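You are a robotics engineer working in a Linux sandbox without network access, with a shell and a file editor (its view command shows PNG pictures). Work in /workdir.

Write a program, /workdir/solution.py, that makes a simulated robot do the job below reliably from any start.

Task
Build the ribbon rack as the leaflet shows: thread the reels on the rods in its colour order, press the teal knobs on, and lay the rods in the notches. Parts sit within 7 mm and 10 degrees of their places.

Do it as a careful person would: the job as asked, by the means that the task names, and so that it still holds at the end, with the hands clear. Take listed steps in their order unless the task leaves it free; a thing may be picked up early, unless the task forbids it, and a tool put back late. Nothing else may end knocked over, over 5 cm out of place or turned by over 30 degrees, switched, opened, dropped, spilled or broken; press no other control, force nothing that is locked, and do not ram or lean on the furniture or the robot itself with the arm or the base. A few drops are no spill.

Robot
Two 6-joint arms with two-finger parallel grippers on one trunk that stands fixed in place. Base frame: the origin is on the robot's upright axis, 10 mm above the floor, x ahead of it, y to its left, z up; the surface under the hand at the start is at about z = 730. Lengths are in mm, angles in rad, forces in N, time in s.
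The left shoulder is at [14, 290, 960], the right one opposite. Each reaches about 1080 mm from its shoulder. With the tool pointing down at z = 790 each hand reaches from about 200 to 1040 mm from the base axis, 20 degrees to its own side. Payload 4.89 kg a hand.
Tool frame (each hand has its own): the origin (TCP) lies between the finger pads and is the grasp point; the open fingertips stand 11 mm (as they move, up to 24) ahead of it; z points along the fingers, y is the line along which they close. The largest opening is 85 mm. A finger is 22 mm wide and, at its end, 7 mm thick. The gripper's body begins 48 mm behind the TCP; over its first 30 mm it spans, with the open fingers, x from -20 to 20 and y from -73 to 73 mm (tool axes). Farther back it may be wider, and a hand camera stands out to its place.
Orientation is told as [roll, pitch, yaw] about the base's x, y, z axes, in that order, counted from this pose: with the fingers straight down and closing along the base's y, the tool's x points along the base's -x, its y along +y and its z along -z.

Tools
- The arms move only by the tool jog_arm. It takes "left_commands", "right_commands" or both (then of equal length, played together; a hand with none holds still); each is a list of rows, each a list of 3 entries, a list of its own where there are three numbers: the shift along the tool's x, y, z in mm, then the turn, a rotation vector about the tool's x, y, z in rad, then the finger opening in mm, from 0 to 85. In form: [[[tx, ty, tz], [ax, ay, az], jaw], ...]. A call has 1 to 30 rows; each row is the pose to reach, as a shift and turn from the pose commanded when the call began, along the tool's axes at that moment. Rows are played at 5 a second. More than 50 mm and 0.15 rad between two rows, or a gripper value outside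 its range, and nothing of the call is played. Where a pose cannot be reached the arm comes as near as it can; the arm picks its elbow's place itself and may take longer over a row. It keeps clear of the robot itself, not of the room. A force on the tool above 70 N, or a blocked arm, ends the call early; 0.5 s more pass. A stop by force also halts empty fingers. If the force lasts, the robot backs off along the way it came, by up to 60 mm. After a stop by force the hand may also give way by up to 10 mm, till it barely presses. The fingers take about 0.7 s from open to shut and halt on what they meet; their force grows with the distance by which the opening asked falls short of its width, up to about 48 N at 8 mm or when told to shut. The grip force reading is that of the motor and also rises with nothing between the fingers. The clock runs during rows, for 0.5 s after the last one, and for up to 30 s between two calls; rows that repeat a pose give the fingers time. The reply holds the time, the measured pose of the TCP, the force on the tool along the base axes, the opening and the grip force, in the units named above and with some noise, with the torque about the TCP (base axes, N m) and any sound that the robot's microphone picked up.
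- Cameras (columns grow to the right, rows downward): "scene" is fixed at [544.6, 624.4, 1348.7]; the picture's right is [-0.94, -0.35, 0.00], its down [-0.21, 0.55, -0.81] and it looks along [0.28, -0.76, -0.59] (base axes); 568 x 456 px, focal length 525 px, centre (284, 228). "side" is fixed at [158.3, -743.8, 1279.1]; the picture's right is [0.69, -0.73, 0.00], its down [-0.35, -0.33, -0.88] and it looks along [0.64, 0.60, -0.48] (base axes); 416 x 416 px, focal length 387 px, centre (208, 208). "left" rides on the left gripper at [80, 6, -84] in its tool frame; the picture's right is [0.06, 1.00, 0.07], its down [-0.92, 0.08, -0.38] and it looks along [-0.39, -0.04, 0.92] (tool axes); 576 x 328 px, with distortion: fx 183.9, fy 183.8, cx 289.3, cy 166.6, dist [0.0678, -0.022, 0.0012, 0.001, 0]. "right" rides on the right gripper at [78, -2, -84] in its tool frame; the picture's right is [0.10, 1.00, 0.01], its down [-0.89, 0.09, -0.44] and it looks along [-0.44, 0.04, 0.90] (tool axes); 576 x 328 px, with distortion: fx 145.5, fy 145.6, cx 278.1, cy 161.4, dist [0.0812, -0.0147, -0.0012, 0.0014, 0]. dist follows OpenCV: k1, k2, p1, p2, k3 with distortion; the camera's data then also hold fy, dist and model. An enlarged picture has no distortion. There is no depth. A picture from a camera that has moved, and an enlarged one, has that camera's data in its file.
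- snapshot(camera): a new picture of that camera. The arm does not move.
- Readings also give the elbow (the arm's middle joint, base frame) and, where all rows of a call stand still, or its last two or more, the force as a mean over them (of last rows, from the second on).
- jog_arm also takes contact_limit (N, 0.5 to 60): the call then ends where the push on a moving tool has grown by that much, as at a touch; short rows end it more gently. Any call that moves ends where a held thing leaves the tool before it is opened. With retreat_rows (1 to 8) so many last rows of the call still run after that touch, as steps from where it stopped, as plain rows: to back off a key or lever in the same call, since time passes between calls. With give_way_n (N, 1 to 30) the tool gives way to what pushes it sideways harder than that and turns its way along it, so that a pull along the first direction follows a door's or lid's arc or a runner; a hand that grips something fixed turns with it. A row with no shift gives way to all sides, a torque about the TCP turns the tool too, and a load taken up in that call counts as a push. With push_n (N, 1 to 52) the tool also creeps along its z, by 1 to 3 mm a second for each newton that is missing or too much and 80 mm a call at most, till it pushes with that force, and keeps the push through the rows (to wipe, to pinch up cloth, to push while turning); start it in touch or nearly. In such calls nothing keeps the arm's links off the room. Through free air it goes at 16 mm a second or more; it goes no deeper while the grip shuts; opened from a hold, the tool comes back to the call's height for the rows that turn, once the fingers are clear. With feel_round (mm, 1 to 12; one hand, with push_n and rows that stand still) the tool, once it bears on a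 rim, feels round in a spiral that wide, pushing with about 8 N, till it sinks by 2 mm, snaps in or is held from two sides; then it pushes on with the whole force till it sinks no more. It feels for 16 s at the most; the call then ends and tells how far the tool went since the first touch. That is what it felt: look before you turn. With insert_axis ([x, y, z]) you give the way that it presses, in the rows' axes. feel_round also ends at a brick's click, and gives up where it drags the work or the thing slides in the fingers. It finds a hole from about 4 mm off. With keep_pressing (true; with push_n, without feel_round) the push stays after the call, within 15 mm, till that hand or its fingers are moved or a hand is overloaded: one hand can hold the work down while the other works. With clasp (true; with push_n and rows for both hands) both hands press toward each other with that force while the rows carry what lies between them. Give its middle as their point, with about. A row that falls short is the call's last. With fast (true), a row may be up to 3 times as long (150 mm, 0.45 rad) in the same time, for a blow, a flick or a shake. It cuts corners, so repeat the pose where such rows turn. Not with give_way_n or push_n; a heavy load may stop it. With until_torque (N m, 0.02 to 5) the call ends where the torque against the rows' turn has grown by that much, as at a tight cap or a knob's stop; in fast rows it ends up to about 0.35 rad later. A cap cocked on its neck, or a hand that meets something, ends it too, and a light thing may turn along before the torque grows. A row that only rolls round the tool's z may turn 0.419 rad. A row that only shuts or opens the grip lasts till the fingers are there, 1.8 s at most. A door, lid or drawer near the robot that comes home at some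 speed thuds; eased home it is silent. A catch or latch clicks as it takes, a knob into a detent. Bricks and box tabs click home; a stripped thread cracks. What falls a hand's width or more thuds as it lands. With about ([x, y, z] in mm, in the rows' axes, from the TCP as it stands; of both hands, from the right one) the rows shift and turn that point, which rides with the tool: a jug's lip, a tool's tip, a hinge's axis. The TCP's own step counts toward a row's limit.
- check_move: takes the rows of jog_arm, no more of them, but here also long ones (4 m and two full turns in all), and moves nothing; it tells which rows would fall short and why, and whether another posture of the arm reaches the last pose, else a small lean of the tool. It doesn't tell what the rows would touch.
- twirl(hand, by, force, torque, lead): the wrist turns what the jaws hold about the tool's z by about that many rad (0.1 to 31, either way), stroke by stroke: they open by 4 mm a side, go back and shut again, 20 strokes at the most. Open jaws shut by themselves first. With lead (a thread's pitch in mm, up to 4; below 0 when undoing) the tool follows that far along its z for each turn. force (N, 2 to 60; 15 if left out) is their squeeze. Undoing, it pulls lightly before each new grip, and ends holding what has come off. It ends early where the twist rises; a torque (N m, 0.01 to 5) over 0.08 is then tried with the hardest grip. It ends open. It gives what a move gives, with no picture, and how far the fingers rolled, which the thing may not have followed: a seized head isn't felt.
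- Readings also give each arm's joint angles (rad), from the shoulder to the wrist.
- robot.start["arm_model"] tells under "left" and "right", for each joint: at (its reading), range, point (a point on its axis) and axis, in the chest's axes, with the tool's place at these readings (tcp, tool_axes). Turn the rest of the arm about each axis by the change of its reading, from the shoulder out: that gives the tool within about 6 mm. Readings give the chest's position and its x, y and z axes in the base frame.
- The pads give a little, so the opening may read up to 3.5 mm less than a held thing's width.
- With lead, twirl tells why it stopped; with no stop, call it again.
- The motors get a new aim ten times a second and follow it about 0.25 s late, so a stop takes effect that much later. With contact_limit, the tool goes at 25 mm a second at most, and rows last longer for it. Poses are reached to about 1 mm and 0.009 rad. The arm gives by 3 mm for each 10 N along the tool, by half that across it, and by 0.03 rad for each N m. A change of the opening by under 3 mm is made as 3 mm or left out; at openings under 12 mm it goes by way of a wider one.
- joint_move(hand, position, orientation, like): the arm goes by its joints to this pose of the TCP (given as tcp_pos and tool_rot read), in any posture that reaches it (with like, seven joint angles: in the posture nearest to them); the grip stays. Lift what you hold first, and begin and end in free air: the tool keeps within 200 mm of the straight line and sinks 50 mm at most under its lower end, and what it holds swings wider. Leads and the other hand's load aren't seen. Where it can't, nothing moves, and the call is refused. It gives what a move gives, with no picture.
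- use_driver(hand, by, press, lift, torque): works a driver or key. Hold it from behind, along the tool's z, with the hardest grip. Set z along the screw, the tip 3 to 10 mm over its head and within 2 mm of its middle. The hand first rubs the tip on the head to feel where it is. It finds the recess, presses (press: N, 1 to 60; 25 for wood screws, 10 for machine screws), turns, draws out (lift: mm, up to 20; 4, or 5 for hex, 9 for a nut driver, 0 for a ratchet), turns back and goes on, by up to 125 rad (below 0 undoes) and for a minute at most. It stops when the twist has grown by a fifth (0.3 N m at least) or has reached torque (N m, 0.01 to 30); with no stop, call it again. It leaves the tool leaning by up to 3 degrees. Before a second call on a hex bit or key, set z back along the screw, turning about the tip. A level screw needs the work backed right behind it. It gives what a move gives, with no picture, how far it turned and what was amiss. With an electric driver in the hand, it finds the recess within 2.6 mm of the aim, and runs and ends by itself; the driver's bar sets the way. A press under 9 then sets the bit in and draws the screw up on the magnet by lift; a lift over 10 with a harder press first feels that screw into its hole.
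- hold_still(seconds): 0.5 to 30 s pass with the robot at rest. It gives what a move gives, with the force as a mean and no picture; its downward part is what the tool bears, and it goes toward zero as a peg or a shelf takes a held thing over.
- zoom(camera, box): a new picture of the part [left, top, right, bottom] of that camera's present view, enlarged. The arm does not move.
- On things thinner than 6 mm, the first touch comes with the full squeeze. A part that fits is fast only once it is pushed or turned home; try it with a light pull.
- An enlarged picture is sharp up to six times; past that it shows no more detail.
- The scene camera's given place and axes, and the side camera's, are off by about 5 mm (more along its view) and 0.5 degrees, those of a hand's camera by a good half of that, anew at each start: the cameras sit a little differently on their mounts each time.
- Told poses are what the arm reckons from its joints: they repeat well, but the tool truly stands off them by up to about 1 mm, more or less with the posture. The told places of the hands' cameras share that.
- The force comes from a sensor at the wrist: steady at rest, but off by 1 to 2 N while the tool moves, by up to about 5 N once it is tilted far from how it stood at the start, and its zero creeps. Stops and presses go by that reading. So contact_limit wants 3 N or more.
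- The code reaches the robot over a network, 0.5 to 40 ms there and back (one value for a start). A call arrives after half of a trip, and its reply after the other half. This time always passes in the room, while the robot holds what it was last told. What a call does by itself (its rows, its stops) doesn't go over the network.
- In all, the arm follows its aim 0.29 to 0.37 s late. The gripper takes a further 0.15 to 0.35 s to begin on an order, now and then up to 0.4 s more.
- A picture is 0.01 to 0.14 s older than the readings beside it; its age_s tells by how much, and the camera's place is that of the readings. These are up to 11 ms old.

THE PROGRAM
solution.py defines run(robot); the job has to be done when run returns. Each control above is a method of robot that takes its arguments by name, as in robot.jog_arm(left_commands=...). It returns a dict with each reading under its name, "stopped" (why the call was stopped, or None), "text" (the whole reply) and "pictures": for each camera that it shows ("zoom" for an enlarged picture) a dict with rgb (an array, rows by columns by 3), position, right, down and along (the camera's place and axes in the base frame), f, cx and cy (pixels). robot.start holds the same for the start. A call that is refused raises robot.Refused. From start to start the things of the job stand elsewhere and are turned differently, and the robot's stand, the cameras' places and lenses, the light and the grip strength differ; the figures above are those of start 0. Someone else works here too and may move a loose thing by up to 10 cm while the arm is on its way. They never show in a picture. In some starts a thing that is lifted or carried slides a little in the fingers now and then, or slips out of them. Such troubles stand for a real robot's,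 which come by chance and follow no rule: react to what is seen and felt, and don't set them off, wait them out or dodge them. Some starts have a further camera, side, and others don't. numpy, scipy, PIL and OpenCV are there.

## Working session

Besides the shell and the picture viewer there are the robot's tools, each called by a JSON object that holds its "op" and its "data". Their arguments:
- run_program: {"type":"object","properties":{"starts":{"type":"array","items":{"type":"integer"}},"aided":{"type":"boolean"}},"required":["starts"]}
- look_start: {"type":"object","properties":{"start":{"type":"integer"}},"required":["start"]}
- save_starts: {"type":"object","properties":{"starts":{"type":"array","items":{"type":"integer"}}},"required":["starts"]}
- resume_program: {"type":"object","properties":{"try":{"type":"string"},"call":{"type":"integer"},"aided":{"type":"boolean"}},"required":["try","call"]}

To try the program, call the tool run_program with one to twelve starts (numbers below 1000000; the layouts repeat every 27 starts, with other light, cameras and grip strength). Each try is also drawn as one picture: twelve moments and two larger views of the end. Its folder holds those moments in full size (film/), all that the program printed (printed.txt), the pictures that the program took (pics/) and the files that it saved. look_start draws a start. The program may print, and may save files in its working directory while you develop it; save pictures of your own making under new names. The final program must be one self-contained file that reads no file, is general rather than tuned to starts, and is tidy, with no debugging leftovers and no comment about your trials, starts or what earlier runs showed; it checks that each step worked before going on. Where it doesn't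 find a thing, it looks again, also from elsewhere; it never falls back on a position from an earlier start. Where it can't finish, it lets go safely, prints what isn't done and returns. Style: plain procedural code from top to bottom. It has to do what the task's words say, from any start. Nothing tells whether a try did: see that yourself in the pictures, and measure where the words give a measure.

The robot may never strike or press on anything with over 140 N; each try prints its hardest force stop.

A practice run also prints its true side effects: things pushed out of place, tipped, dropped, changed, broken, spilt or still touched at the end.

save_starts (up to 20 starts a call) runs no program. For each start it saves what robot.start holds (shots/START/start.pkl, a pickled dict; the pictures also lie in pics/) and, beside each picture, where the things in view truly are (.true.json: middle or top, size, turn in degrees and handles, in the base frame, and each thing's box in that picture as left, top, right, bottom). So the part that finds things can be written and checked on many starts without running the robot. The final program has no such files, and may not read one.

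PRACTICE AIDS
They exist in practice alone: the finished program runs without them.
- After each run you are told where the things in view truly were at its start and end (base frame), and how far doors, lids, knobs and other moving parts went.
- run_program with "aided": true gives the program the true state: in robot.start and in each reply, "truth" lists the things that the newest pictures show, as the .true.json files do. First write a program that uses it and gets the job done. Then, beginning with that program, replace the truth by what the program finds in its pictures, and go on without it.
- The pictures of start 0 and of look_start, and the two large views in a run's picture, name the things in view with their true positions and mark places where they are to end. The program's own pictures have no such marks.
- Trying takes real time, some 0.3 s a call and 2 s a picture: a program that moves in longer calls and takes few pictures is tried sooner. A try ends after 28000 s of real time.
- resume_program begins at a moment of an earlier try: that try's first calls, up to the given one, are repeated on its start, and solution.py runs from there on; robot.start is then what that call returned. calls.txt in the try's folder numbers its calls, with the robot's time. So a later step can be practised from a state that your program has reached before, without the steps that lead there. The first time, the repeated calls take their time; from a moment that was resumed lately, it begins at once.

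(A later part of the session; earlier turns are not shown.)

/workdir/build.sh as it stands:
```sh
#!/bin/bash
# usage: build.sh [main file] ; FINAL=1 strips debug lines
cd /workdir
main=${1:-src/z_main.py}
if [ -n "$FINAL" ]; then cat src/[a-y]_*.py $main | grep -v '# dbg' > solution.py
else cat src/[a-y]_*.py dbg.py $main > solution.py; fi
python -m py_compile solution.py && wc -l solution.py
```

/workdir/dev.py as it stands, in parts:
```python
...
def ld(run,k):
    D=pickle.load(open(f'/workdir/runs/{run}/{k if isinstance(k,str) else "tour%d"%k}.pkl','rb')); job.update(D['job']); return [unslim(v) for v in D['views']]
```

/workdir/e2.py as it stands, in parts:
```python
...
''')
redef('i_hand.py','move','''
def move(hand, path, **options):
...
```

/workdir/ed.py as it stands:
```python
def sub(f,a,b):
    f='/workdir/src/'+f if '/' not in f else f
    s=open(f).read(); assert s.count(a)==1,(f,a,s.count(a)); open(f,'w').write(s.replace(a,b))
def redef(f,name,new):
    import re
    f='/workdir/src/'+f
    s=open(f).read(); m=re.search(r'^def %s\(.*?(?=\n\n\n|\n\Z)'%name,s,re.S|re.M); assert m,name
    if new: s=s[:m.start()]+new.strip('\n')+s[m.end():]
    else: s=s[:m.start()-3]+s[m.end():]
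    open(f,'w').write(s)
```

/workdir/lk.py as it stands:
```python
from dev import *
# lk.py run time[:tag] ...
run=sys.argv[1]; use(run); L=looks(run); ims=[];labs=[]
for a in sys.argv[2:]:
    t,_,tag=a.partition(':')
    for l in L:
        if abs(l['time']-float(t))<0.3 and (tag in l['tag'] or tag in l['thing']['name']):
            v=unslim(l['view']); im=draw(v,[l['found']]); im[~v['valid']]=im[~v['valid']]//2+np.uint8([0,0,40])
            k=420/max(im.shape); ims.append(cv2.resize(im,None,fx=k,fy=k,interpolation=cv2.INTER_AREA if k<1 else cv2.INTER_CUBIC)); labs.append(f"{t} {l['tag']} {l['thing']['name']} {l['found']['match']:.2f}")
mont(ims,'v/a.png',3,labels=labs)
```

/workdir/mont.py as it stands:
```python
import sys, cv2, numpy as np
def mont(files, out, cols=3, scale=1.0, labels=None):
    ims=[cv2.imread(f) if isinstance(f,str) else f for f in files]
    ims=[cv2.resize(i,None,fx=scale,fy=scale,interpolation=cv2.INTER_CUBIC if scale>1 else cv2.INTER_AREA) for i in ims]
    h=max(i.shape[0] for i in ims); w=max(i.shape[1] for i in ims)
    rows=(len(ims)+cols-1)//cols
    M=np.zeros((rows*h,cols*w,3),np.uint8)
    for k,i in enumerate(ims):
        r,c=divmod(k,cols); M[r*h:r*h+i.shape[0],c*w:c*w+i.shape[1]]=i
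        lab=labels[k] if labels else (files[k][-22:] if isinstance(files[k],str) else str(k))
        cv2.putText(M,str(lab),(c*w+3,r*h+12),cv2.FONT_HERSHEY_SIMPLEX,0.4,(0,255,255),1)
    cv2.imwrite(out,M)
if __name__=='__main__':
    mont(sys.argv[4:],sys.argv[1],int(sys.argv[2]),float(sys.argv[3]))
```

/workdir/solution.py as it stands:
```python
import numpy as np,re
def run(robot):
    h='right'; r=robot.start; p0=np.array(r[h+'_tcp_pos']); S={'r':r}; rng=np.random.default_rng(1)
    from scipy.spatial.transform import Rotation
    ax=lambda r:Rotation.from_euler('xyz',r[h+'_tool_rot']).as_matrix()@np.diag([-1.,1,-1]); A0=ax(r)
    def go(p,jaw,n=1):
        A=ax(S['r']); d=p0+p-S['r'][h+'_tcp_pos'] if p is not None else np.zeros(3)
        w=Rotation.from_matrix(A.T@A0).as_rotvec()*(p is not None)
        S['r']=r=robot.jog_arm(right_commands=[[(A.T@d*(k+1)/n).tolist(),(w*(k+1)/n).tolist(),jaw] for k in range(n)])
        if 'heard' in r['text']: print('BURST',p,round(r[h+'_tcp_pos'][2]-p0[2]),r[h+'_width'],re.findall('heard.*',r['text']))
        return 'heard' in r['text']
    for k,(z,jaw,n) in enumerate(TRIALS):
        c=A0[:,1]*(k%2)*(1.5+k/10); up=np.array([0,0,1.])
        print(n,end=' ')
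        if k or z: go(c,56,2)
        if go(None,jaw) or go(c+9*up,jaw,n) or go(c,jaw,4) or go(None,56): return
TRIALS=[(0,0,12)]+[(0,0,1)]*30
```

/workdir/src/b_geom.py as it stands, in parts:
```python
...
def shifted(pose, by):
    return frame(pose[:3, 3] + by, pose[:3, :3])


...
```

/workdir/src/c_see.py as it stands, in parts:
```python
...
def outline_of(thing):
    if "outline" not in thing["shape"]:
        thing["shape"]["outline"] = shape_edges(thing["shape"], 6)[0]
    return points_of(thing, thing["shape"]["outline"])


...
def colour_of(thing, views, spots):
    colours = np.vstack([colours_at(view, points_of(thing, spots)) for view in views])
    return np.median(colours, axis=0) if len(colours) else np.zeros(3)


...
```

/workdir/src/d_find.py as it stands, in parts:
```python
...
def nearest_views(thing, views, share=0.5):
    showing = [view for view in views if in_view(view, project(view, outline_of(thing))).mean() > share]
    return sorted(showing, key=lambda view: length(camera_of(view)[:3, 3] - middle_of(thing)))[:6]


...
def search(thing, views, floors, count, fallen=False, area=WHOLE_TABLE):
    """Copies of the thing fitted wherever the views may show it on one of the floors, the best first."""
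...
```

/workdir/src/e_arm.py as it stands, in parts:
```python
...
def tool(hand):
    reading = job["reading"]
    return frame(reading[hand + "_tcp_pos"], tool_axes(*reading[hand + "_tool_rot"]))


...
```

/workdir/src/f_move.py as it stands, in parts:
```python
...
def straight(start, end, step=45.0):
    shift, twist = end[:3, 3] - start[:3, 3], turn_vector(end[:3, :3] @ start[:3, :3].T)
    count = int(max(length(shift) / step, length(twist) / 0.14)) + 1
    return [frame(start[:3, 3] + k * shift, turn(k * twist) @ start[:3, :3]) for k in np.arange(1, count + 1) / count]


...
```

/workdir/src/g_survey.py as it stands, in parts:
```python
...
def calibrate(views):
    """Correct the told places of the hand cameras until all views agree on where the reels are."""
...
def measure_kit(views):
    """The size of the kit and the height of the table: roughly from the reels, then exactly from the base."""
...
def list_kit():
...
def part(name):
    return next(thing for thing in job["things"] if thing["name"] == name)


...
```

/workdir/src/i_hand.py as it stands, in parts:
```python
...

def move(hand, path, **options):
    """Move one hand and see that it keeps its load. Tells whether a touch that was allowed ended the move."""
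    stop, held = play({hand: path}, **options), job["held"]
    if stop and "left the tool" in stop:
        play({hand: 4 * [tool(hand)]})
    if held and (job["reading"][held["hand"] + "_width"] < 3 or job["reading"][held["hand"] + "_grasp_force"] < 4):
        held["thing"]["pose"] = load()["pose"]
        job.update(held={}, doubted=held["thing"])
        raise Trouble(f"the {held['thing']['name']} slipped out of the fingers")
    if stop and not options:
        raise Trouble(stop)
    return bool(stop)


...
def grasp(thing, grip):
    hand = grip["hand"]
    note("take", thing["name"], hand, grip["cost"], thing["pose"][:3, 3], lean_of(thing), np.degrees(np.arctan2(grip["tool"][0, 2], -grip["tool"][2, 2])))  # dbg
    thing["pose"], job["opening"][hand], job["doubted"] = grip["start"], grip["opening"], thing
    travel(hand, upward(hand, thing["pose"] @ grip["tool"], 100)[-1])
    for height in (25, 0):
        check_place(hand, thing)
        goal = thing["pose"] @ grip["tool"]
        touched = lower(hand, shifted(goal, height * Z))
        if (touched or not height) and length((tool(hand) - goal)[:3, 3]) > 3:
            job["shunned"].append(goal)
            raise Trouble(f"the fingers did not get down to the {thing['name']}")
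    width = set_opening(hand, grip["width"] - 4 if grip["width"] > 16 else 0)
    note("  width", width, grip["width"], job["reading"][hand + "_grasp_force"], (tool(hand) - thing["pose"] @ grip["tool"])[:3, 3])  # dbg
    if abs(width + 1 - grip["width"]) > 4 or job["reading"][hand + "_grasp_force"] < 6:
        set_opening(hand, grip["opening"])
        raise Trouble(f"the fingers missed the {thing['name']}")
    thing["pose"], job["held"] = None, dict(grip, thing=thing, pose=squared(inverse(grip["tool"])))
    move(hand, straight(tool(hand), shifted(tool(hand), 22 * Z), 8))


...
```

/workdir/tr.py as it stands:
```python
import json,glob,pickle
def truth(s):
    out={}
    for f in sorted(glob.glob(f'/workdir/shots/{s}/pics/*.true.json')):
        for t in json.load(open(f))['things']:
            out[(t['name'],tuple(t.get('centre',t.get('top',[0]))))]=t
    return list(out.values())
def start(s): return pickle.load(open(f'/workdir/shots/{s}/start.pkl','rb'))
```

```bash
cd /workdir && cat src/c_see.py
```

```text
# ---------------------------------------------------------------- pictures

def told_camera(picture):
    axes = np.column_stack([picture["right"], picture["down"], picture["along"]])
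    return frame(picture["position"], Rotation.from_matrix(axes).as_matrix())


def camera_of(view):
    return view["told"] @ job["camera_fix"][view["hand"]]


def project(view, points):
    local = carry(inverse(camera_of(view)), points)
    return local[..., :2] / np.maximum(local[..., 2:], 1e-3) * view["f"] + view["centre"]


def rays(view, pixels):
    local = np.concatenate([(pixels - view["centre"]) / view["f"], np.ones_like(pixels[..., :1])], axis=-1)
    return local @ camera_of(view)[:3, :3].T


def in_view(view, pixels):
    rows, columns = view["valid"].shape
    u, v = np.clip(pixels[..., 0], 0, columns - 1), np.clip(pixels[..., 1], 0, rows - 1)
    return view["valid"][v.astype(int), u.astype(int)]


def colours_at(view, points):
    pixels = project(view, points)
    pixels = np.round(pixels[in_view(view, pixels)]).astype(int)
    return view["rgb"][pixels[:, 1], pixels[:, 0]].astype(float)


def has_finish(colours, finish):
    r, g, b = np.moveaxis(np.asarray(colours, float), -1, 0)
    return {"wood": (b < 0.88 * r) & (b < g) & (g < 1.03 * r), "pink": (r > 1.04 * g) & (b > 0.84 * g),
            "teal": (g > 1.2 * r) & (b > 0.8 * g) & (b < 1.25 * g), "print": r > 0.9 * g, "any": r >= 0}[finish]


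def edge_key(pixels, angles):
    """Place and direction of an edge as one point, so that near means alike in both."""
    return np.column_stack([pixels, 4 * np.cos(2 * angles), 4 * np.sin(2 * angles)])


def make_view(hand, picture, valid=None):
    """A picture together with its colour edges, located to a fraction of a pixel."""
    rgb = picture["rgb"]
    valid = np.ones(rgb.shape[:2], bool) if valid is None else valid
    valid = ndimage.binary_erosion(valid, iterations=3)
    soft = np.log(cv2.GaussianBlur(rgb.astype(np.float32), (0, 0), 0.9) + 50)
    du, dv = (cv2.Scharr(soft, cv2.CV_32F, *order) / 32 for order in ((1, 0), (0, 1)))
    uu, uv, vv = (du * du).sum(2), (du * dv).sum(2), (dv * dv).sum(2)
    strength = np.sqrt((uu + vv + np.hypot(uu - vv, 2 * uv)) / 2)
    grain = max(0.012, 3.0 * np.percentile(strength[valid], 30))
    v, u = np.nonzero(valid & (strength > np.maximum(grain, 0.2 * cv2.dilate(strength, np.ones((7, 7))))))
    across = np.arctan2(2 * uv[v, u], (uu - vv)[v, u]) / 2
    step = heading(across)[:, :2]
    pixels = np.column_stack([u, v]).astype(float)
    before, after = (ndimage.map_coordinates(strength, (pixels + k * step).T[::-1], order=1) for k in (-1, 1))
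    peak = strength[v, u]
    crest = (peak > before) & (peak >= after) & (2 * peak - before - after > 0.12 * peak)
    pixels += step * ((after - before) / np.maximum(2 * (2 * peak - before - after), 1e-9))[:, None]
    pixels, angles = pixels[crest], across[crest] + np.pi / 2
    return {"hand": hand, "told": told_camera(picture), "f": picture["f"], "rgb": rgb, "valid": valid,
            "centre": np.array([picture["cx"], picture["cy"]]) - 0.5, "pixels": pixels, "angles": angles,
            "tree": cKDTree(edge_key(pixels, angles))}


def stitch(hand, tiles):
    """One wide view from enlarged pictures that were taken from the same place."""
    f = min(tile["f"] for tile in tiles)
    spans = np.array([[(np.array(corner) - [t["cx"], t["cy"]]) / t["f"] for corner in ((0, 0), t["rgb"].shape[1::-1])]
                      for t in tiles])
    centre = -spans.min((0, 1)) * f
    size = tuple((spans.max((0, 1)) * f + centre).astype(int))
    total, weight = np.zeros(size[::-1] + (3,), np.float32), np.zeros(size[::-1], np.float32)
    for tile in tiles:
        k = f / tile["f"]
        warp = np.array([[k, 0, centre[0] - 0.5 - k * (tile["cx"] - 0.5)], [0, k, centre[1] - 0.5 - k * (tile["cy"] - 0.5)]])
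        inner = np.pad(np.ones(np.array(tile["rgb"].shape[:2]) - 4, np.uint8), 2)
        share = cv2.warpAffine(cv2.distanceTransform(inner, cv2.DIST_L1, 3), warp, size)
        image = cv2.warpAffine(tile["rgb"].astype(np.float32), warp, size, flags=cv2.INTER_CUBIC)
        both = (share > 0.5) & (weight > 0.5)
        if both.any():
            image *= np.median((total[both].sum(1) / weight[both] + 1) / (image[both].sum(1) + 1))
        total += image * share[..., None]
        weight += share
    rgb = np.clip(total / np.maximum(weight, 1e-3)[..., None], 0, None).astype(np.uint16)
    return make_view(hand, dict(tiles[0], rgb=rgb, f=f, cx=centre[0], cy=centre[1]), weight > 0.5)


# ---------------------------------------------------------------- fitting shapes to edges

def new_thing(kind):
    size = np.full(3, 1.0 if kind == "leaflet" else job["scale"])
    return {"kind": kind, "name": kind, "shape": SHAPES[kind], "pose": None, "size": size, "match": 0.0}


def points_of(thing, points):
    return carry(thing["pose"], np.asarray(points) * thing["size"])


def own_points(thing, points):
    return carry(inverse(thing["pose"]), points) / thing["size"]


def outline_of(thing):
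    if "outline" not in thing["shape"]:
        thing["shape"]["outline"] = shape_edges(thing["shape"], 6)[0]
    return points_of(thing, thing["shape"]["outline"])


def middle_of(thing):
    points = own_points(thing, outline_of(thing))
    return points_of(thing, (points.min(0) + points.max(0)) / 2)


def rod_shape(reels, knob):
    """The shape of a rod with reels, which have some play, and perhaps the knob on it. Its core is what has none."""
    radius, top = reels[0]["shape"]["drums"][0][0], COLLAR + REEL * len(reels)
    stack, rims = [(radius, COLLAR, top)], [(radius, COLLAR), (radius, top), (radius - 3.05, top), (9.45, top)]
    drums, circles = SHAPES["rod"]["drums"], SHAPES["rod"]["circles"]
    core = {"drums": [(4.9, top, 147.5)], "circles": circles[-1:], "pitch": 1}
    if knob:
        drums = drums[:-1] + [(radius, low + KNOB_SEAT, high + KNOB_SEAT) for radius, low, high in SHAPES["knob"]["drums"]]
        circles = circles[:-1] + [(radius, z + KNOB_SEAT) for radius, z in SHAPES["knob"]["circles"]]
        core = {"drums": drums, "bulk": stack, "circles": circles, "pitch": 2}
    return {"drums": drums + stack, "circles": circles + rims, "pitch": 2.5, "play": 0.4, "core": core,
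            "finish": "any", "spots": SHAPES["rod"]["spots"]}


def distance_to(thing, points):
    return solid_distance(thing["shape"], own_points(thing, points)) * thing["size"][0]


def without(view, things):
    """The view less the parts that these things cover."""
    valid = view["valid"].astype(np.uint8)
    for thing in things:
        if thing["pose"] is not None:
            points = outline_of(thing)
            points = points[carry(inverse(camera_of(view)), points)[:, 2] > 20]
            if len(points):
                cv2.fillConvexPoly(valid, cv2.convexHull(project(view, points).astype(np.int32)), 0)
    return dict(view, valid=valid > 0)


def unhidden(view, thing, extra=()):
    """The view less the spots where other things hide the edges of this one."""
    eye, valid = camera_of(view)[:3, 3], view["valid"].astype(np.uint8)
    points = points_of(thing, visible_edges(thing, view)[0])
    hidden, ranges = np.zeros(len(points), bool), length(eye - points)
    for other in placed_things([thing["name"]]) + list(extra):
        open_rays, along = np.nonzero(~hidden)[0], np.full(len(points), 3.0)
        for _ in range(16):
            if len(open_rays):
                gaps = distance_to(other, (points + (eye - points) * (along / ranges)[:, None])[open_rays])
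                hidden[open_rays] = gaps < 0.2
                along[open_rays] += np.maximum(gaps, 2)
                open_rays = np.nonzero(~hidden & (along < ranges))[0]
    for pixel, radius in zip(project(view, points[hidden]).astype(int), 1.8 * view["f"] / ranges[hidden]):
        cv2.circle(valid, pixel.tolist(), int(radius), 0, -1)
    return dict(view, valid=valid > 0)


def colour_of(thing, views, spots):
    colours = np.vstack([colours_at(view, points_of(thing, spots)) for view in views])
    return np.median(colours, axis=0) if len(colours) else np.zeros(3)


def tint(colour):
    """A colour without its brightness."""
    logs = np.log(np.asarray(colour, float) + 10)
    return logs - logs.mean(-1, keepdims=True)


def reel_tint(reel, views):
    """The tint of a reel's label as it would be in white light, judged against the bare card round its hole."""
    hub = 7.7 * heading(np.arange(25.0)) + 8.8 * Z
    tints = [tint(colour_of(reel, [view], reel["shape"]["spots"])) - tint(colour_of(reel, [view], hub))
             for view in views if own_points(reel, camera_of(view)[:3, 3])[2] > 30]
    return np.median(tints or [np.zeros(3)], axis=0) + tint(CARD[reel["kind"]])


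def visible_edges(thing, view):
    """The edge points of a thing that a view should show, in the frame of its shape."""
    eye = own_points(thing, camera_of(view)[:3, 3])
    points, ways = shape_edges(thing["shape"], thing["shape"]["pitch"], eye)
    keep = in_view(view, project(view, points_of(thing, points))) & (length(np.cross(ways, unit(eye - points))) > 0.15)
    keep[keep] = ~hidden_by(thing["shape"], points[keep], eye)
    return points[keep], ways[keep]


def match_edges(view, points, ways):
    """For each edge point: the normal of the sight plane through the nearest like edge, and its distance off it."""
    pixels = project(view, points)
    run = project(view, points + 0.1 * ways) - pixels
    angles = np.arctan2(run[:, 1], run[:, 0])
    eye = camera_of(view)[:3, 3]
    if not len(view["pixels"]):
        return np.zeros_like(points), np.zeros(len(points)), np.full(len(points), 1e3), np.ones(len(points))
    _, nearest = view["tree"].query(edge_key(pixels, angles))
    normals = unit(np.cross(rays(view, view["pixels"][nearest]), ways))
    off = ((points - eye) * normals).sum(1)
    pixel = (points - eye) @ camera_of(view)[:3, 2] / view["f"]
    apart = np.maximum(np.abs(off), (length(view["pixels"][nearest] - pixels) - 1) * pixel)
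    apart[np.abs(np.sin(view["angles"][nearest] - angles)) > 0.4] = 1e3
    return normals, off, apart, pixel


def fit(thing, views, shift=5.0, rise=5.0, tilt=0.0, spin=0.1, grow=0.0, reach=3.0):
    """A copy of the thing, moved within the given freedoms until its edges lie on those in the views.

    Its "match" is the share of its edges that were found.
    """
    thing = dict(thing, match=0.0)
    stiffness = np.diag(1 / np.maximum([shift, shift, rise, tilt, tilt, spin, grow], 1e-5) ** 2)
    moved, rounds = np.zeros(7), int(5 + 3 * np.log(reach))
    fewest = 0.3 * len(shape_edges(thing["shape"], thing["shape"]["pitch"])[0])
    for count in range(rounds):
        if count in (0, rounds - 4):
            edges = [(view, *visible_edges(thing, view)) for view in views]
            edges = [entry for entry in edges if len(entry[1]) >= 20]
            views = [entry[0] for entry in edges]
            if not edges:
                return dict(thing, match=0.0)
        place, axes = thing["pose"][:3, 3], thing["pose"][:3, :3]
        normal, pull, hits = stiffness.copy(), -stiffness @ moved, []
        for view, points, ways in edges:
            arms = points_of(thing, points) - place
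            normals, off, apart, pixel = match_edges(view, place + arms, ways @ axes.T)
            fine = 0.5 * pixel + (0.15 if len(views) == 1 else 0.35) + thing["shape"].get("play", 0)
            weight = 0.2 / fine ** 2 / (1 + (apart / np.maximum(reach * 0.65 ** count, fine)) ** 2) ** 2
            rows = np.column_stack([normals, np.cross(arms, normals), (arms * normals).sum(1)])
            normal += rows.T @ (rows * weight[:, None])
            pull -= rows.T @ (weight * off)
            hits.append(apart < 1.3 * fine)
        step = np.linalg.solve(normal, pull)
        moved += step
        hits = np.concatenate(hits)
        thing.update(pose=frame(place + step[:3], turn(step[3:6]) @ axes),
                     size=thing["size"] * (1 + step[6]), match=hits.sum() / max(len(hits) + 8, fewest))
    return thing
```

```bash
cd /workdir && cat > t30.py <<'EOF'
from dev import *
for k in (1,2,'around328','around356'):
    V=ld('019_start25',k)
    if k in (1,2):
        calibrate(V); measure_kit(V); job['things']=list_kit()
    else: part('base')['pose']=None
    b=part('base')
    area=WHOLE_TABLE if k in (1,2) else np.add.outer([776,-67],(-170,170))
    T=search(b,V,job['table']+np.array([0,8,17]),6,False,area)
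    for t in T:
        vs=nearest_views(t,V)
        print(k,round(t['match'],2),t['pose'][:3,3],round(np.degrees(np.arctan2(t['pose'][1,0],t['pose'][0,0]))),colour_of(t,vs,t['shape']['spots']) if vs else None, round(outline_of(t)[:,2].min()-job['table'],1))
EOF
python t30.py; python lk.py 019_start25 289.6 414.2 450.0
```

```text
calibrated 15 65 0.11 [ 5.36 -2.84  0.52  1.23 -0.15  4.51 -0.64  0.68  3.66  0.26  9.09  5.51]
kit 1001.86 731.98 0.86
1 0.42 [775.65 -67.18 749.82] -7 [240. 203. 113.] 17.8
1 0.12 [ 645.88 -341.46  748.09] 168 [249.5 242.5 205.5] 16.1
1 0.12 [628.25 -85.75 750.37] -97 [190.  185.  163.5] 18.4
1 0.11 [530.64 242.43 750.23] -88 [122. 108.  75.] 18.3
1 0.11 [ 797.07 -372.57  747.5 ] 168 [242. 230. 160.] 15.5
1 0.07 [678.21 286.24 745.59] 92 [230. 230. 174.] 13.6
calibrated 16 68 0.11 [ 4.76 -2.51  0.28  1.88  1.01  5.34 -0.48  1.18  3.64  1.81  8.96  5.54]
kit 1002.1 731.89 0.87
2 0.45 [775.51 -67.36 749.85] -7 [243. 203. 116.] 18.0
2 0.14 [ 662.72 -335.15  739.98] 78 [239.5 220.  163. ] 8.1
2 0.12 [ 794.32 -371.27  753.6 ] 168 [243.  228.5 159. ] 21.7
2 0.09 [ 472.41 -141.28  759.21] -89 [101.  85.  61.] 27.3
2 0.09 [525.68 280.69 749.6 ] -88 [133.5 112.5  77. ] 17.7
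2 0.09 [678.2  287.05 744.67] 92 [233. 229. 171.] 12.8
around328 0.44 [788.55 -66.55 749.89] -8 [250.  195.5 103. ] 18.2
around328 0.44 [788.55 -66.55 749.89] -8 [250.  195.5 103. ] 18.2
around328 0.21 [ 780.76 -120.71  750.11] 172 [250.5 194.5  96.5] 18.4
around328 0.13 [728.6   27.63 758.15] 0 [247.  189.5 105. ] 26.4
around328 0.11 [ 755.83 -107.61  767.44] 168 [249. 192.  97.] 35.7
around328 0.1 [774.37  27.19 759.03] 0 [249.5 195.  103. ] 27.3
around356 0.41 [789.4  -66.23 749.77] 172 [245.5 189.  144. ] 18.1
around356 0.4 [789.4  -66.21 749.78] -8 [251.  221.  132.5] 18.1
around356 0.26 [ 783.56 -108.7   749.69] 172 [230. 178. 107.] 18.0
around356 0.25 [ 783.66 -106.53  749.95] 172 [223.5 176.  111. ] 18.2
around356 0.13 [ 781.86 -109.11  766.39] 169 [240. 190. 117.] 34.7
around356 0.08 [ 651.43 -234.62  756.88] -16 [247.5 238.  161.5] 25.2
```

View /workdir/v/a.png

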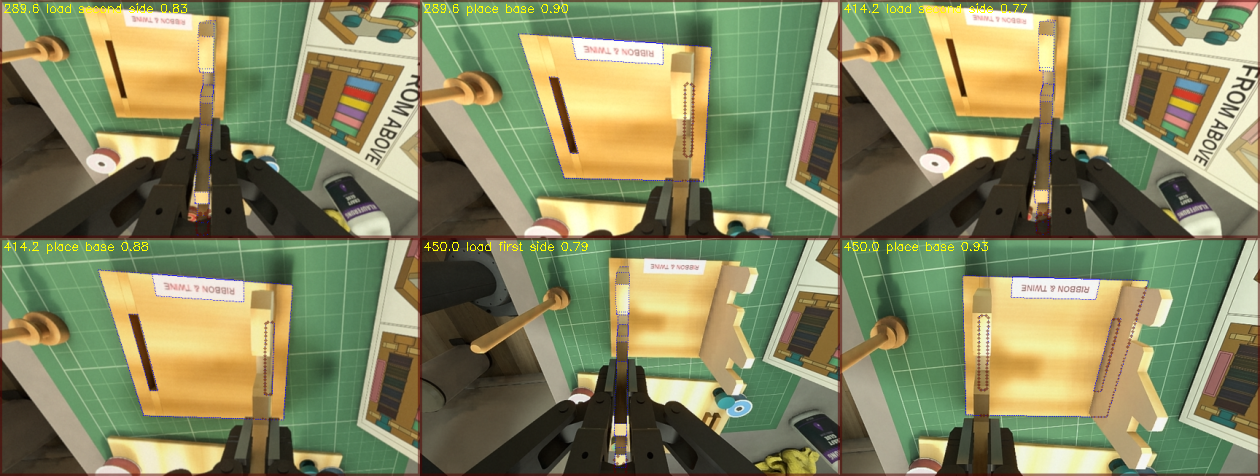

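```bash
cd /workdir && grep -B1 "felt" runs/01[0-9]_*/log.txt | cut -c1-120; echo; grep -h "  in \[" runs/01[2-9]_*/log.txt | sed 's/.*in \[//; s/\].*//' | awk '{printf "(%s %s %s) ",$1,$2,$3}'; echo; grep -c "  on \[" runs/019_*/log.txt; grep "  on \[" runs/019_*/log.txt | sed 's/\[ */[/' | awk '{gsub(/\]/,"",$6); if ($6+0>4) print}' | cut -c1-110
```

```text
runs/011_start13/log.txt- 182.7   stop stopped in row 4 (left hand): it sank and bears again, or is held from two sides;
runs/011_start13/log.txt: 182.7   felt [ 0.75  0.04 -0.92] [-1.0, -0.6, 1.3]
--
runs/012_start13/log.txt- 183.5   stop stopped in row 4 (left hand): it sank and bears again, or is held from two sides;
runs/012_start13/log.txt: 183.5   felt [ 0.16  0.81 -0.57] [-0.4, -0.4, 1.4]
--
runs/013_start19/log.txt- 121.5   stop stopped in row 4 (right hand): it sank and bears again, or is held from two sides
runs/013_start19/log.txt: 121.5   felt [ 1.95  1.02 -1.02] [-0.8, -0.4, 3.3]
--
runs/013_start8/log.txt- 186.9   in [ 0.28 -0.25  5.27] [-0.1, 0.1, 0.7]
runs/013_start8/log.txt: 204.1   felt [0.29 2.58 4.37] [-2.9, -0.9, 6.2]
--
runs/013_start8/log.txt- 242.2   in [-0.73  0.46  4.75] [-0.1, 0.1, 0.8]
runs/013_start8/log.txt: 259.4   felt [ 0.65 -2.25  4.13] [2.6, 0.9, 7.4]
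--
runs/013_start8/log.txt- 297.7   in [-0.06  0.41  3.85] [0.2, 0.0, -0.2]
runs/013_start8/log.txt: 314.9   felt [ 1.16 -1.95  3.35] [3.5, 2.1, 7.3]
--
runs/013_start8/log.txt- 350.0   in [-0.89 -0.4   3.22] [-0.3, 0.1, 0.2]
runs/013_start8/log.txt: 367.2   felt [2.25 1.01 3.33] [-3.8, 3.1, 7.4]
--
runs/013_start8/log.txt- 403.4   stop stopped in row 4 (right hand): it sank and bears again, or is held from two sides;
runs/013_start8/log.txt: 403.4   felt [-0.25 -0.03  3.09] [0.2, 0.0, -0.1]
--
runs/019_start22/log.txt- 182.7   stop stopped in row 4 (right hand): it sank and bears again, or is held from two sides
runs/019_start22/log.txt: 182.7   felt [ 0.18  0.8  -0.73] [-1.0, -0.3, 2.5]
--
runs/019_start24/log.txt- 153.7   stop stopped in row 4 (left hand): it sank and bears again, or is held from two sides;
runs/019_start24/log.txt: 153.7   felt [ 0.72  1.24 -0.89] [0.1, -0.1, 0.4]
--
runs/019_start25/log.txt- 296.4   in [-0.86 -0.05 14.54] [-0.5, -0.2, 0.5]
runs/019_start25/log.txt: 313.6   felt [-0.43 -2.18 14.46] [1.4, 0.4, 6.7]
--
runs/019_start6/log.txt- 200.9   stop stopped in row 4 (right hand): it sank and bears again, or is held from two sides;
runs/019_start6/log.txt: 200.9   felt [ 2.5   1.   -0.33] [0.0, -0.2, 1.5]

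(0.16 -0.02 -0.88) (0.35 -0.1 -0.42) (-0.48 0.42 -0.56) (-0.06 -0.09 -0.12) (0.26 0.66 -0.9) (0.35 0.1 -0.62) (0.3 -0.11 0.08) (-0.24 -0.19 -0.73) (0.14 -0.41 -1.12) (0.78 -0.6 13.94) (-0.24 0.08 -1.62) (-0.3 0.13 -0.62) (0.29 -0.05 -0.63) (-0.01 0.54 0.15) (0.24 0.13 -0.24) (-0.5 -0.04 -0.06) (0.08 -0.24 -0.32) (-0.47 -0.6 -0.12) (0.2 0.22 0.06) (-0.11 0.68 -0.71) (-0.62 0.19 -0.77) (-0.78 0.27 -1.35) (0.14 -0.29 -1.42) (0.31 -0.59 -0.29) (-0.1 0.16 -0.45) (-0.23 0.36 -0.05) (0. 0.08 -0.17) (0.23 -0.27 -0.5) (0.06 -0.21 0.19) (0.06 0.42 -0.45) (0.35 -0.1 -0.68) (-0.03 -0.3 -0.45) (-0.1 -0.1 -0.79) (-0.47 0.69 13.44) (-0.6 0.11 -0.78) (0.1 0.14 -0.48) (-0.15 -0.24 -0.36) (-0.24 0.43 -0.79) (0.37 -0.03 -0.24) (-0. 0.05 -0.47) (0.13 0.1 -0.82) (-0.2 0.12 -0.84) (0.57 0.4 -0.3) (0.46 -0.31 -0.62) (-0.06 -0.66 -0.03) (0.28 -0.25 5.27) (-0.73 0.46 4.75) (-0.06 0.41 3.85) (-0.89 -0.4 3.22) (-0.34 0.41 16.09) (0.33 0.35 -0.17) (1.01 0.21 -0.62) (0.69 -0.53 -0.57) (-0.1 -0.08 0.07) (0.24 -0.38 -0.51) (-0.2 0.38 13.69) (-1.12 0.15 12.4) (0.24 -0.39 -1.37) (-0.86 -0.05 14.54) (0.48 0.06 0.46) (0.48 -0.57 -0.64) (0.22 -0.25 -0.64) (0.8 0.14 -0.12) (0.67 -0.16 0.27) (-0. -0.4 13.8) (0.18 -0.12 -0.31) (-0.09 0.12 -0.63) 
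runs/019_start15/log.txt:14
runs/019_start16/log.txt:14
runs/019_start22/log.txt:3
runs/019_start24/log.txt:14
runs/019_start25/log.txt:14
runs/019_start26/log.txt:15
runs/019_start6/log.txt:16
runs/019_start8/log.txt:14
runs/019_start26/log.txt: 632.4 on [-0.32 0.34 8.63 [-0.3, 0.6, 0.9]
runs/019_start6/log.txt: 678.5 on [-0.09 -0.01 7.07 [0.3, -0.4, 0.7]
runs/019_start6/log.txt: 749.8 on [0.44 0.62 4.49 [-0.3, 0.0, 0.6]
```

```bash
cd /workdir && cat > e4.py <<'EOF'
from ed import *
sub('c_see.py','"pink": (r > 1.04 * g) & (b > 0.84 * g)','"pink": (r > 0.95 * g) & (b > 0.83 * g)')
sub('i_hand.py','''    if held and (job["reading"][held["hand"] + "_width"] < 3 or job["reading"][held["hand"] + "_grasp_force"] < 4):
''','''    if held and not is_gripping(held):
''')
sub('i_hand.py','''def move(hand, path''','''def is_gripping(grip):
    reading, hand = job["reading"], grip["hand"]
    return reading[hand + "_width"] > grip["width"] - 4.8 and reading[hand + "_grasp_force"] > 2


def move(hand, path''')
sub('i_hand.py','grip["width"] - 4 if grip["width"] > 16 else 0','grip["width"] - 6 if grip["width"] > 18 else 0')
sub('i_hand.py','''abs(width + 1 - grip["width"]) > 4 or job["reading"][hand + "_grasp_force"] < 6:''','''width > grip["width"] + 3 or not is_gripping(grip):''')
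sub('i_hand.py','''    move(hand, straight(tool(hand), shifted(tool(hand), 22 * Z), 8))
''','''    heights = [*np.arange(0.75, 9, 0.75), 10, 13, 17, 22] if thing.get("reels") else [7, 14, 22]
    move(hand, [shifted(tool(hand), height * Z) for height in heights])
''')
EOF
python e4.py && ./build.sh
```

```text
1696 solution.py
```

{"op": "run_program", "data": {"starts": [15,22,25,42,49,69], "aided": true}}

```text
start 15: the program ran to its end; ended at 722 s after 489 calls; force stops 0; side effects: none; picture: runs/024_start15/film.png
truly, at the start (base frame, mm): ribbon rack base middle [759.0, -74.0, 749.0], turned -174.0 degrees; rack side middle [809.0, 218.0, 800.0], turned 92.0 degrees; reel rod middle [636.0, 439.0, 750.0], turned -168.0 degrees; pink twine reel middle [803.0, 91.0, 755.0], turned 66.0 degrees; yellow twine reel middle [630.0, -260.0, 757.0], turned -89.0 degrees; green twine reel middle [565.0, 324.0, 757.0], turned -92.0 degrees; blue twine reel middle [831.0, -196.0, 757.0], turned -68.0 degrees; purple twine reel middle [850.0, 252.0, 757.0], turned -119.0 degrees; red twine reel middle [770.0, -264.0, 757.0], turned -67.0 degrees; rack side middle [855.0, -312.0, 800.0], turned -82.0 degrees; reel rod middle [674.0, -403.0, 821.0], turned -31.0 degrees; blue ribbon reel middle [710.0, 332.0, 757.0], turned -90.0 degrees; red ribbon reel middle [613.0, -389.0, 757.0], turned 107.0 degrees; yellow ribbon reel middle [784.0, -460.0, 754.0], turned 90.0 degrees; purple ribbon reel middle [541.0, 204.0, 757.0], turned -162.0 degrees; pink ribbon reel middle [591.0, -198.0, 749.0], turned 127.0 degrees
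truly, at the end (base frame, mm): ribbon rack base middle [759.0, -74.0, 749.0], turned -174.0 degrees; rack side middle [696.0, -81.0, 795.0], turned -84.0 degrees; reel rod middle [764.0, -38.0, 797.0], turned -84.0 degrees; pink twine reel middle [801.0, -35.0, 796.0], turned 96.0 degrees; yellow twine reel middle [783.0, -36.0, 796.0], turned -84.0 degrees; green twine reel middle [762.0, -39.0, 796.0], turned 96.0 degrees; blue twine reel middle [744.0, -41.0, 796.0], turned -84.0 degrees; purple twine reel middle [727.0, -42.0, 796.0], turned 96.0 degrees; red twine reel middle [709.0, -45.0, 796.0], turned -84.0 degrees; rack side middle [823.0, -67.0, 795.0], turned -83.0 degrees; reel rod middle [771.0, -108.0, 831.0], turned -84.0 degrees; blue ribbon reel middle [808.0, -104.0, 830.0], turned -84.0 degrees; red ribbon reel middle [790.0, -106.0, 830.0], turned 96.0 degrees; yellow ribbon reel middle [769.0, -109.0, 830.0], turned 96.0 degrees; purple ribbon reel middle [752.0, -110.0, 830.0], turned 96.0 degrees; pink ribbon reel middle [734.0, -112.0, 830.0], turned 96.0 degrees
Trouble: the yellow twine reel is not where it was expected
The ribbon rack is built.

start 22: the program ran to its end; ended at 727 s after 475 calls; force stops 0; side effects: none; picture: runs/024_start22/film.png
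truly, at the start (base frame, mm): ribbon rack base middle [778.0, -38.0, 750.0], turned -11.0 degrees; rack side middle [824.0, 267.0, 799.0], turned 112.0 degrees; reel rod middle [742.0, 355.0, 820.0], turned -62.0 degrees; pink twine reel middle [546.0, 269.0, 758.0], turned 104.0 degrees; yellow twine reel middle [779.0, -185.0, 750.0], turned 162.0 degrees; green twine reel middle [699.0, 222.0, 758.0], turned -100.0 degrees; blue twine reel middle [768.0, -292.0, 758.0], turned -167.0 degrees; purple twine reel middle [584.0, 83.0, 750.0], turned -40.0 degrees; red twine reel middle [810.0, -424.0, 758.0], turned 67.0 degrees; rack side middle [883.0, -311.0, 799.0], turned 98.0 degrees; reel rod middle [832.0, -377.0, 820.0], turned -70.0 degrees; blue ribbon reel middle [622.0, 271.0, 758.0], turned 94.0 degrees; red ribbon reel middle [705.0, 281.0, 758.0], turned -21.0 degrees; yellow ribbon reel middle [657.0, -208.0, 755.0], turned 75.0 degrees; purple ribbon reel middle [659.0, -310.0, 758.0], turned -168.0 degrees; pink ribbon reel middle [657.0, -397.0, 758.0], turned -122.0 degrees
truly, at the end (base frame, mm): ribbon rack base middle [777.0, -39.0, 750.0], turned -11.0 degrees; rack side middle [716.0, -27.0, 795.0], turned 79.0 degrees; reel rod middle [775.0, -4.0, 830.0], turned -101.0 degrees; pink twine reel middle [729.0, -65.0, 796.0], turned 79.0 degrees; yellow twine reel middle [746.0, -68.0, 796.0], turned 79.0 degrees; green twine reel middle [765.0, -72.0, 796.0], turned -101.0 degrees; blue twine reel middle [783.0, -75.0, 796.0], turned -101.0 degrees; purple twine reel middle [800.0, -78.0, 796.0], turned -101.0 degrees; red twine reel middle [817.0, -82.0, 796.0], turned 79.0 degrees; rack side middle [838.0, -51.0, 795.0], turned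 79.0 degrees; reel rod middle [764.0, -71.0, 797.0], turned -101.0 degrees; blue ribbon reel middle [740.0, 2.0, 829.0], turned 79.0 degrees; red ribbon reel middle [756.0, -1.0, 829.0], turned -101.0 degrees; yellow ribbon reel middle [777.0, -5.0, 829.0], turned 79.0 degrees; purple ribbon reel middle [794.0, -8.0, 829.0], turned -101.0 degrees; pink ribbon reel middle [811.0, -11.0, 829.0], turned -101.0 degrees
The ribbon rack is built.

start 25: the program ran to its end; ended at 715 s after 523 calls; force stops 0; side effects: none; picture: runs/024_start25/film.png
truly, at the start (base frame, mm): ribbon rack base middle [775.0, -66.0, 741.0], turned 173.0 degrees; rack side middle [894.0, 246.0, 793.0], turned 92.0 degrees; reel rod middle [922.0, 140.0, 815.0], turned -22.0 degrees; pink twine reel middle [752.0, 161.0, 749.0], turned -156.0 degrees; yellow twine reel middle [593.0, -362.0, 749.0], turned -127.0 degrees; green twine reel middle [674.0, -372.0, 749.0], turned -129.0 degrees; blue twine reel middle [799.0, 283.0, 749.0], turned -134.0 degrees; purple twine reel middle [655.0, 326.0, 749.0], turned 92.0 degrees; red twine reel middle [745.0, -421.0, 749.0], turned -171.0 degrees; rack side middle [877.0, -341.0, 793.0], turned 78.0 degrees; reel rod middle [826.0, -396.0, 815.0], turned -86.0 degrees; blue ribbon reel middle [927.0, -275.0, 749.0], turned -167.0 degrees; red ribbon reel middle [720.0, 348.0, 749.0], turned 30.0 degrees; yellow ribbon reel middle [840.0, 333.0, 749.0], turned -113.0 degrees; purple ribbon reel middle [745.0, -304.0, 749.0], turned -142.0 degrees; pink ribbon reel middle [622.0, -221.0, 749.0], turned -100.0 degrees
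truly, at the end (base frame, mm): ribbon rack base middle [775.0, -66.0, 741.0], turned 173.0 degrees; rack side middle [767.0, -46.0, 754.0], turned -95.0 degrees; reel rod middle [631.0, -23.0, 807.0], turned -172.0 degrees; pink twine reel middle [752.0, 161.0, 749.0], turned -156.0 degrees; yellow twine reel middle [593.0, -362.0, 749.0], turned -127.0 degrees; green twine reel middle [674.0, -372.0, 749.0], turned -129.0 degrees; blue twine reel middle [799.0, 283.0, 749.0], turned -134.0 degrees; purple twine reel middle [655.0, 326.0, 749.0], turned 92.0 degrees; red twine reel middle [745.0, -421.0, 749.0], turned -171.0 degrees; rack side middle [839.0, -75.0, 788.0], turned -97.0 degrees; reel rod middle [687.0, 88.0, 807.0], turned -41.0 degrees; blue ribbon reel middle [927.0, -275.0, 749.0], turned -167.0 degrees; red ribbon reel middle [720.0, 348.0, 749.0], turned 30.0 degrees; yellow ribbon reel middle [840.0, 333.0, 749.0], turned -113.0 degrees; purple ribbon reel middle [745.0, -304.0, 749.0], turned -142.0 degrees; pink ribbon reel middle [622.0, -221.0, 749.0], turned -100.0 degrees
Trouble: the first side slipped out of the fingers
Trouble: the first side can't be gripped
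Trouble: the first side can't be gripped
Trouble: the first side can't be gripped
Trouble: the first side can't be gripped
Not done: put side 2 into its slot; find the remaining parts; thread ribbon reel 1; thread ribbon reel 2; thread ribbon reel 3; thread ribbon reel 4; thread ribbon reel 5; thread ribbon reel 6; thread twine reel 1; thread twine reel 2; thread twine reel 3; thread twine reel 4; thread twine reel 5; thread twine reel 6; press a knob onto the ribbon rod; press a knob onto the twine rod; lay the ribbon rod into its notches; lay the twine rod into its notches

start 42: the program ran to its end; ended at 667 s after 483 calls; force stops 0; side effects: none; picture: runs/024_start42/film.png
truly, at the start (base frame, mm): ribbon rack base middle [759.0, -74.0, 749.0], turned -174.0 degrees; rack side middle [809.0, 218.0, 800.0], turned 92.0 degrees; reel rod middle [637.0, 445.0, 750.0], turned -168.0 degrees; pink twine reel middle [803.0, 91.0, 755.0], turned 66.0 degrees; yellow twine reel middle [630.0, -260.0, 757.0], turned -89.0 degrees; green twine reel middle [565.0, 324.0, 757.0], turned -92.0 degrees; blue twine reel middle [831.0, -196.0, 757.0], turned -68.0 degrees; purple twine reel middle [850.0, 252.0, 757.0], turned -119.0 degrees; red twine reel middle [770.0, -264.0, 757.0], turned -67.0 degrees; rack side middle [855.0, -312.0, 800.0], turned -82.0 degrees; reel rod middle [674.0, -403.0, 821.0], turned -31.0 degrees; blue ribbon reel middle [710.0, 332.0, 757.0], turned -90.0 degrees; red ribbon reel middle [613.0, -389.0, 757.0], turned 107.0 degrees; yellow ribbon reel middle [784.0, -460.0, 754.0], turned 90.0 degrees; purple ribbon reel middle [541.0, 204.0, 757.0], turned -162.0 degrees; pink ribbon reel middle [591.0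, -198.0, 749.0], turned 127.0 degrees
truly, at the end (base frame, mm): ribbon rack base middle [758.0, -73.0, 749.0], turned -174.0 degrees; rack side middle [809.0, 218.0, 800.0], turned 92.0 degrees; reel rod middle [637.0, 445.0, 750.0], turned -168.0 degrees; pink twine reel middle [728.0, 63.0, 749.0], turned 60.0 degrees; yellow twine reel middle [631.0, -260.0, 757.0], turned -89.0 degrees; green twine reel middle [565.0, 324.0, 757.0], turned -92.0 degrees; blue twine reel middle [576.0, -1.0, 749.0], turned -46.0 degrees; purple twine reel middle [850.0, 252.0, 757.0], turned -119.0 degrees; red twine reel middle [577.0, -97.0, 749.0], turned -24.0 degrees; rack side middle [896.0, -106.0, 770.0], turned -93.0 degrees; reel rod middle [666.0, 128.0, 821.0], turned 14.0 degrees; blue ribbon reel middle [710.0, 332.0, 757.0], turned -90.0 degrees; red ribbon reel middle [614.0, -389.0, 757.0], turned 107.0 degrees; yellow ribbon reel middle [784.0, -460.0, 754.0], turned 90.0 degrees; purple ribbon reel middle [541.0, 204.0, 757.0], turned -162.0 degrees; pink ribbon reel middle [591.0, -198.0, 749.0], turned 127.0 degrees
Trouble: the second side slipped out of the fingers
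Trouble: the second side can't be gripped
Trouble: the second side can't be gripped
Trouble: the second side can't be gripped
Trouble: the second side can't be gripped
Not done: put side 1 into its slot; put side 2 into its slot; find the remaining parts; thread ribbon reel 1; thread ribbon reel 2; thread ribbon reel 3; thread ribbon reel 4; thread ribbon reel 5; thread ribbon reel 6; thread twine reel 1; thread twine reel 2; thread twine reel 3; thread twine reel 4; thread twine reel 5; thread twine reel 6; press a knob onto the ribbon rod; press a knob onto the twine rod; lay the ribbon rod into its notches; lay the twine rod into its notches

start 49: the program ran to its end; ended at 782 s after 533 calls; force stops 0; side effects: none; picture: runs/024_start49/film.png
truly, at the start (base frame, mm): ribbon rack base middle [778.0, -39.0, 750.0], turned -11.0 degrees; rack side middle [824.0, 266.0, 799.0], turned 112.0 degrees; reel rod middle [742.0, 355.0, 820.0], turned -62.0 degrees; pink twine reel middle [546.0, 269.0, 758.0], turned 104.0 degrees; yellow twine reel middle [779.0, -186.0, 750.0], turned 162.0 degrees; green twine reel middle [699.0, 222.0, 758.0], turned -100.0 degrees; blue twine reel middle [768.0, -292.0, 758.0], turned -167.0 degrees; purple twine reel middle [584.0, 82.0, 750.0], turned -40.0 degrees; red twine reel middle [810.0, -424.0, 758.0], turned 67.0 degrees; rack side middle [883.0, -311.0, 799.0], turned 98.0 degrees; reel rod middle [831.0, -377.0, 820.0], turned -71.0 degrees; blue ribbon reel middle [622.0, 271.0, 758.0], turned 94.0 degrees; red ribbon reel middle [705.0, 281.0, 758.0], turned -21.0 degrees; yellow ribbon reel middle [656.0, -208.0, 754.0], turned 75.0 degrees; purple ribbon reel middle [658.0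, -310.0, 758.0], turned -168.0 degrees; pink ribbon reel middle [657.0, -398.0, 758.0], turned -122.0 degrees
truly, at the end (base frame, mm): ribbon rack base middle [778.0, -40.0, 750.0], turned -11.0 degrees; rack side middle [717.0, -28.0, 795.0], turned 79.0 degrees; reel rod middle [776.0, -5.0, 830.0], turned -101.0 degrees; pink twine reel middle [729.0, -65.0, 796.0], turned 79.0 degrees; yellow twine reel middle [747.0, -68.0, 796.0], turned 79.0 degrees; green twine reel middle [765.0, -72.0, 796.0], turned -101.0 degrees; blue twine reel middle [782.0, -75.0, 796.0], turned 79.0 degrees; purple twine reel middle [799.0, -79.0, 796.0], turned 79.0 degrees; red twine reel middle [816.0, -82.0, 796.0], turned 78.0 degrees; rack side middle [839.0, -52.0, 795.0], turned 79.0 degrees; reel rod middle [765.0, -72.0, 797.0], turned 79.0 degrees; blue ribbon reel middle [740.0, 2.0, 829.0], turned 79.0 degrees; red ribbon reel middle [757.0, -2.0, 829.0], turned -101.0 degrees; yellow ribbon reel middle [777.0, -6.0, 829.0], turned 79.0 degrees; purple ribbon reel middle [794.0, -9.0, 829.0], turned -101.0 degrees; pink ribbon reel middle [811.0, -12.0, 829.0], turned -101.0 degrees
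Trouble: the pink ribbon reel is not where it was expected
Trouble: the blue twine reel slipped out of the fingers
The ribbon rack is built.

start 69: the program ran to its end; ended at 730 s after 479 calls; force stops 0; side effects: none; picture: runs/024_start69/film.png
truly, at the start (base frame, mm): ribbon rack base middle [759.0, -74.0, 749.0], turned -174.0 degrees; rack side middle [809.0, 218.0, 800.0], turned 92.0 degrees; reel rod middle [637.0, 444.0, 750.0], turned -168.0 degrees; pink twine reel middle [803.0, 91.0, 755.0], turned 66.0 degrees; yellow twine reel middle [630.0, -260.0, 757.0], turned -89.0 degrees; green twine reel middle [565.0, 324.0, 757.0], turned -92.0 degrees; blue twine reel middle [831.0, -196.0, 757.0], turned -68.0 degrees; purple twine reel middle [850.0, 252.0, 757.0], turned -119.0 degrees; red twine reel middle [770.0, -264.0, 757.0], turned -67.0 degrees; rack side middle [855.0, -312.0, 800.0], turned -82.0 degrees; reel rod middle [674.0, -403.0, 821.0], turned -31.0 degrees; blue ribbon reel middle [710.0, 332.0, 757.0], turned -90.0 degrees; red ribbon reel middle [613.0, -389.0, 757.0], turned 107.0 degrees; yellow ribbon reel middle [784.0, -460.0, 754.0], turned 90.0 degrees; purple ribbon reel middle [541.0, 204.0, 757.0], turned -162.0 degrees; pink ribbon reel middle [591.0, -198.0, 749.0], turned 127.0 degrees
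truly, at the end (base frame, mm): ribbon rack base middle [760.0, -73.0, 749.0], turned -173.0 degrees; rack side middle [696.0, -80.0, 795.0], turned -83.0 degrees; reel rod middle [764.0, -38.0, 797.0], turned -83.0 degrees; pink twine reel middle [801.0, -33.0, 796.0], turned -83.0 degrees; yellow twine reel middle [784.0, -36.0, 796.0], turned -83.0 degrees; green twine reel middle [763.0, -38.0, 796.0], turned 97.0 degrees; blue twine reel middle [745.0, -40.0, 796.0], turned 97.0 degrees; purple twine reel middle [728.0, -42.0, 796.0], turned 97.0 degrees; red twine reel middle [710.0, -44.0, 796.0], turned -83.0 degrees; rack side middle [823.0, -66.0, 795.0], turned -84.0 degrees; reel rod middle [772.0, -106.0, 831.0], turned -83.0 degrees; blue ribbon reel middle [809.0, -102.0, 830.0], turned -83.0 degrees; red ribbon reel middle [792.0, -104.0, 830.0], turned 97.0 degrees; yellow ribbon reel middle [771.0, -107.0, 830.0], turned 97.0 degrees; purple ribbon reel middle [753.0, -109.0, 830.0], turned 97.0 degrees; pink ribbon reel middle [736.0, -111.0, 830.0], turned 97.0 degrees
The ribbon rack is built.
```

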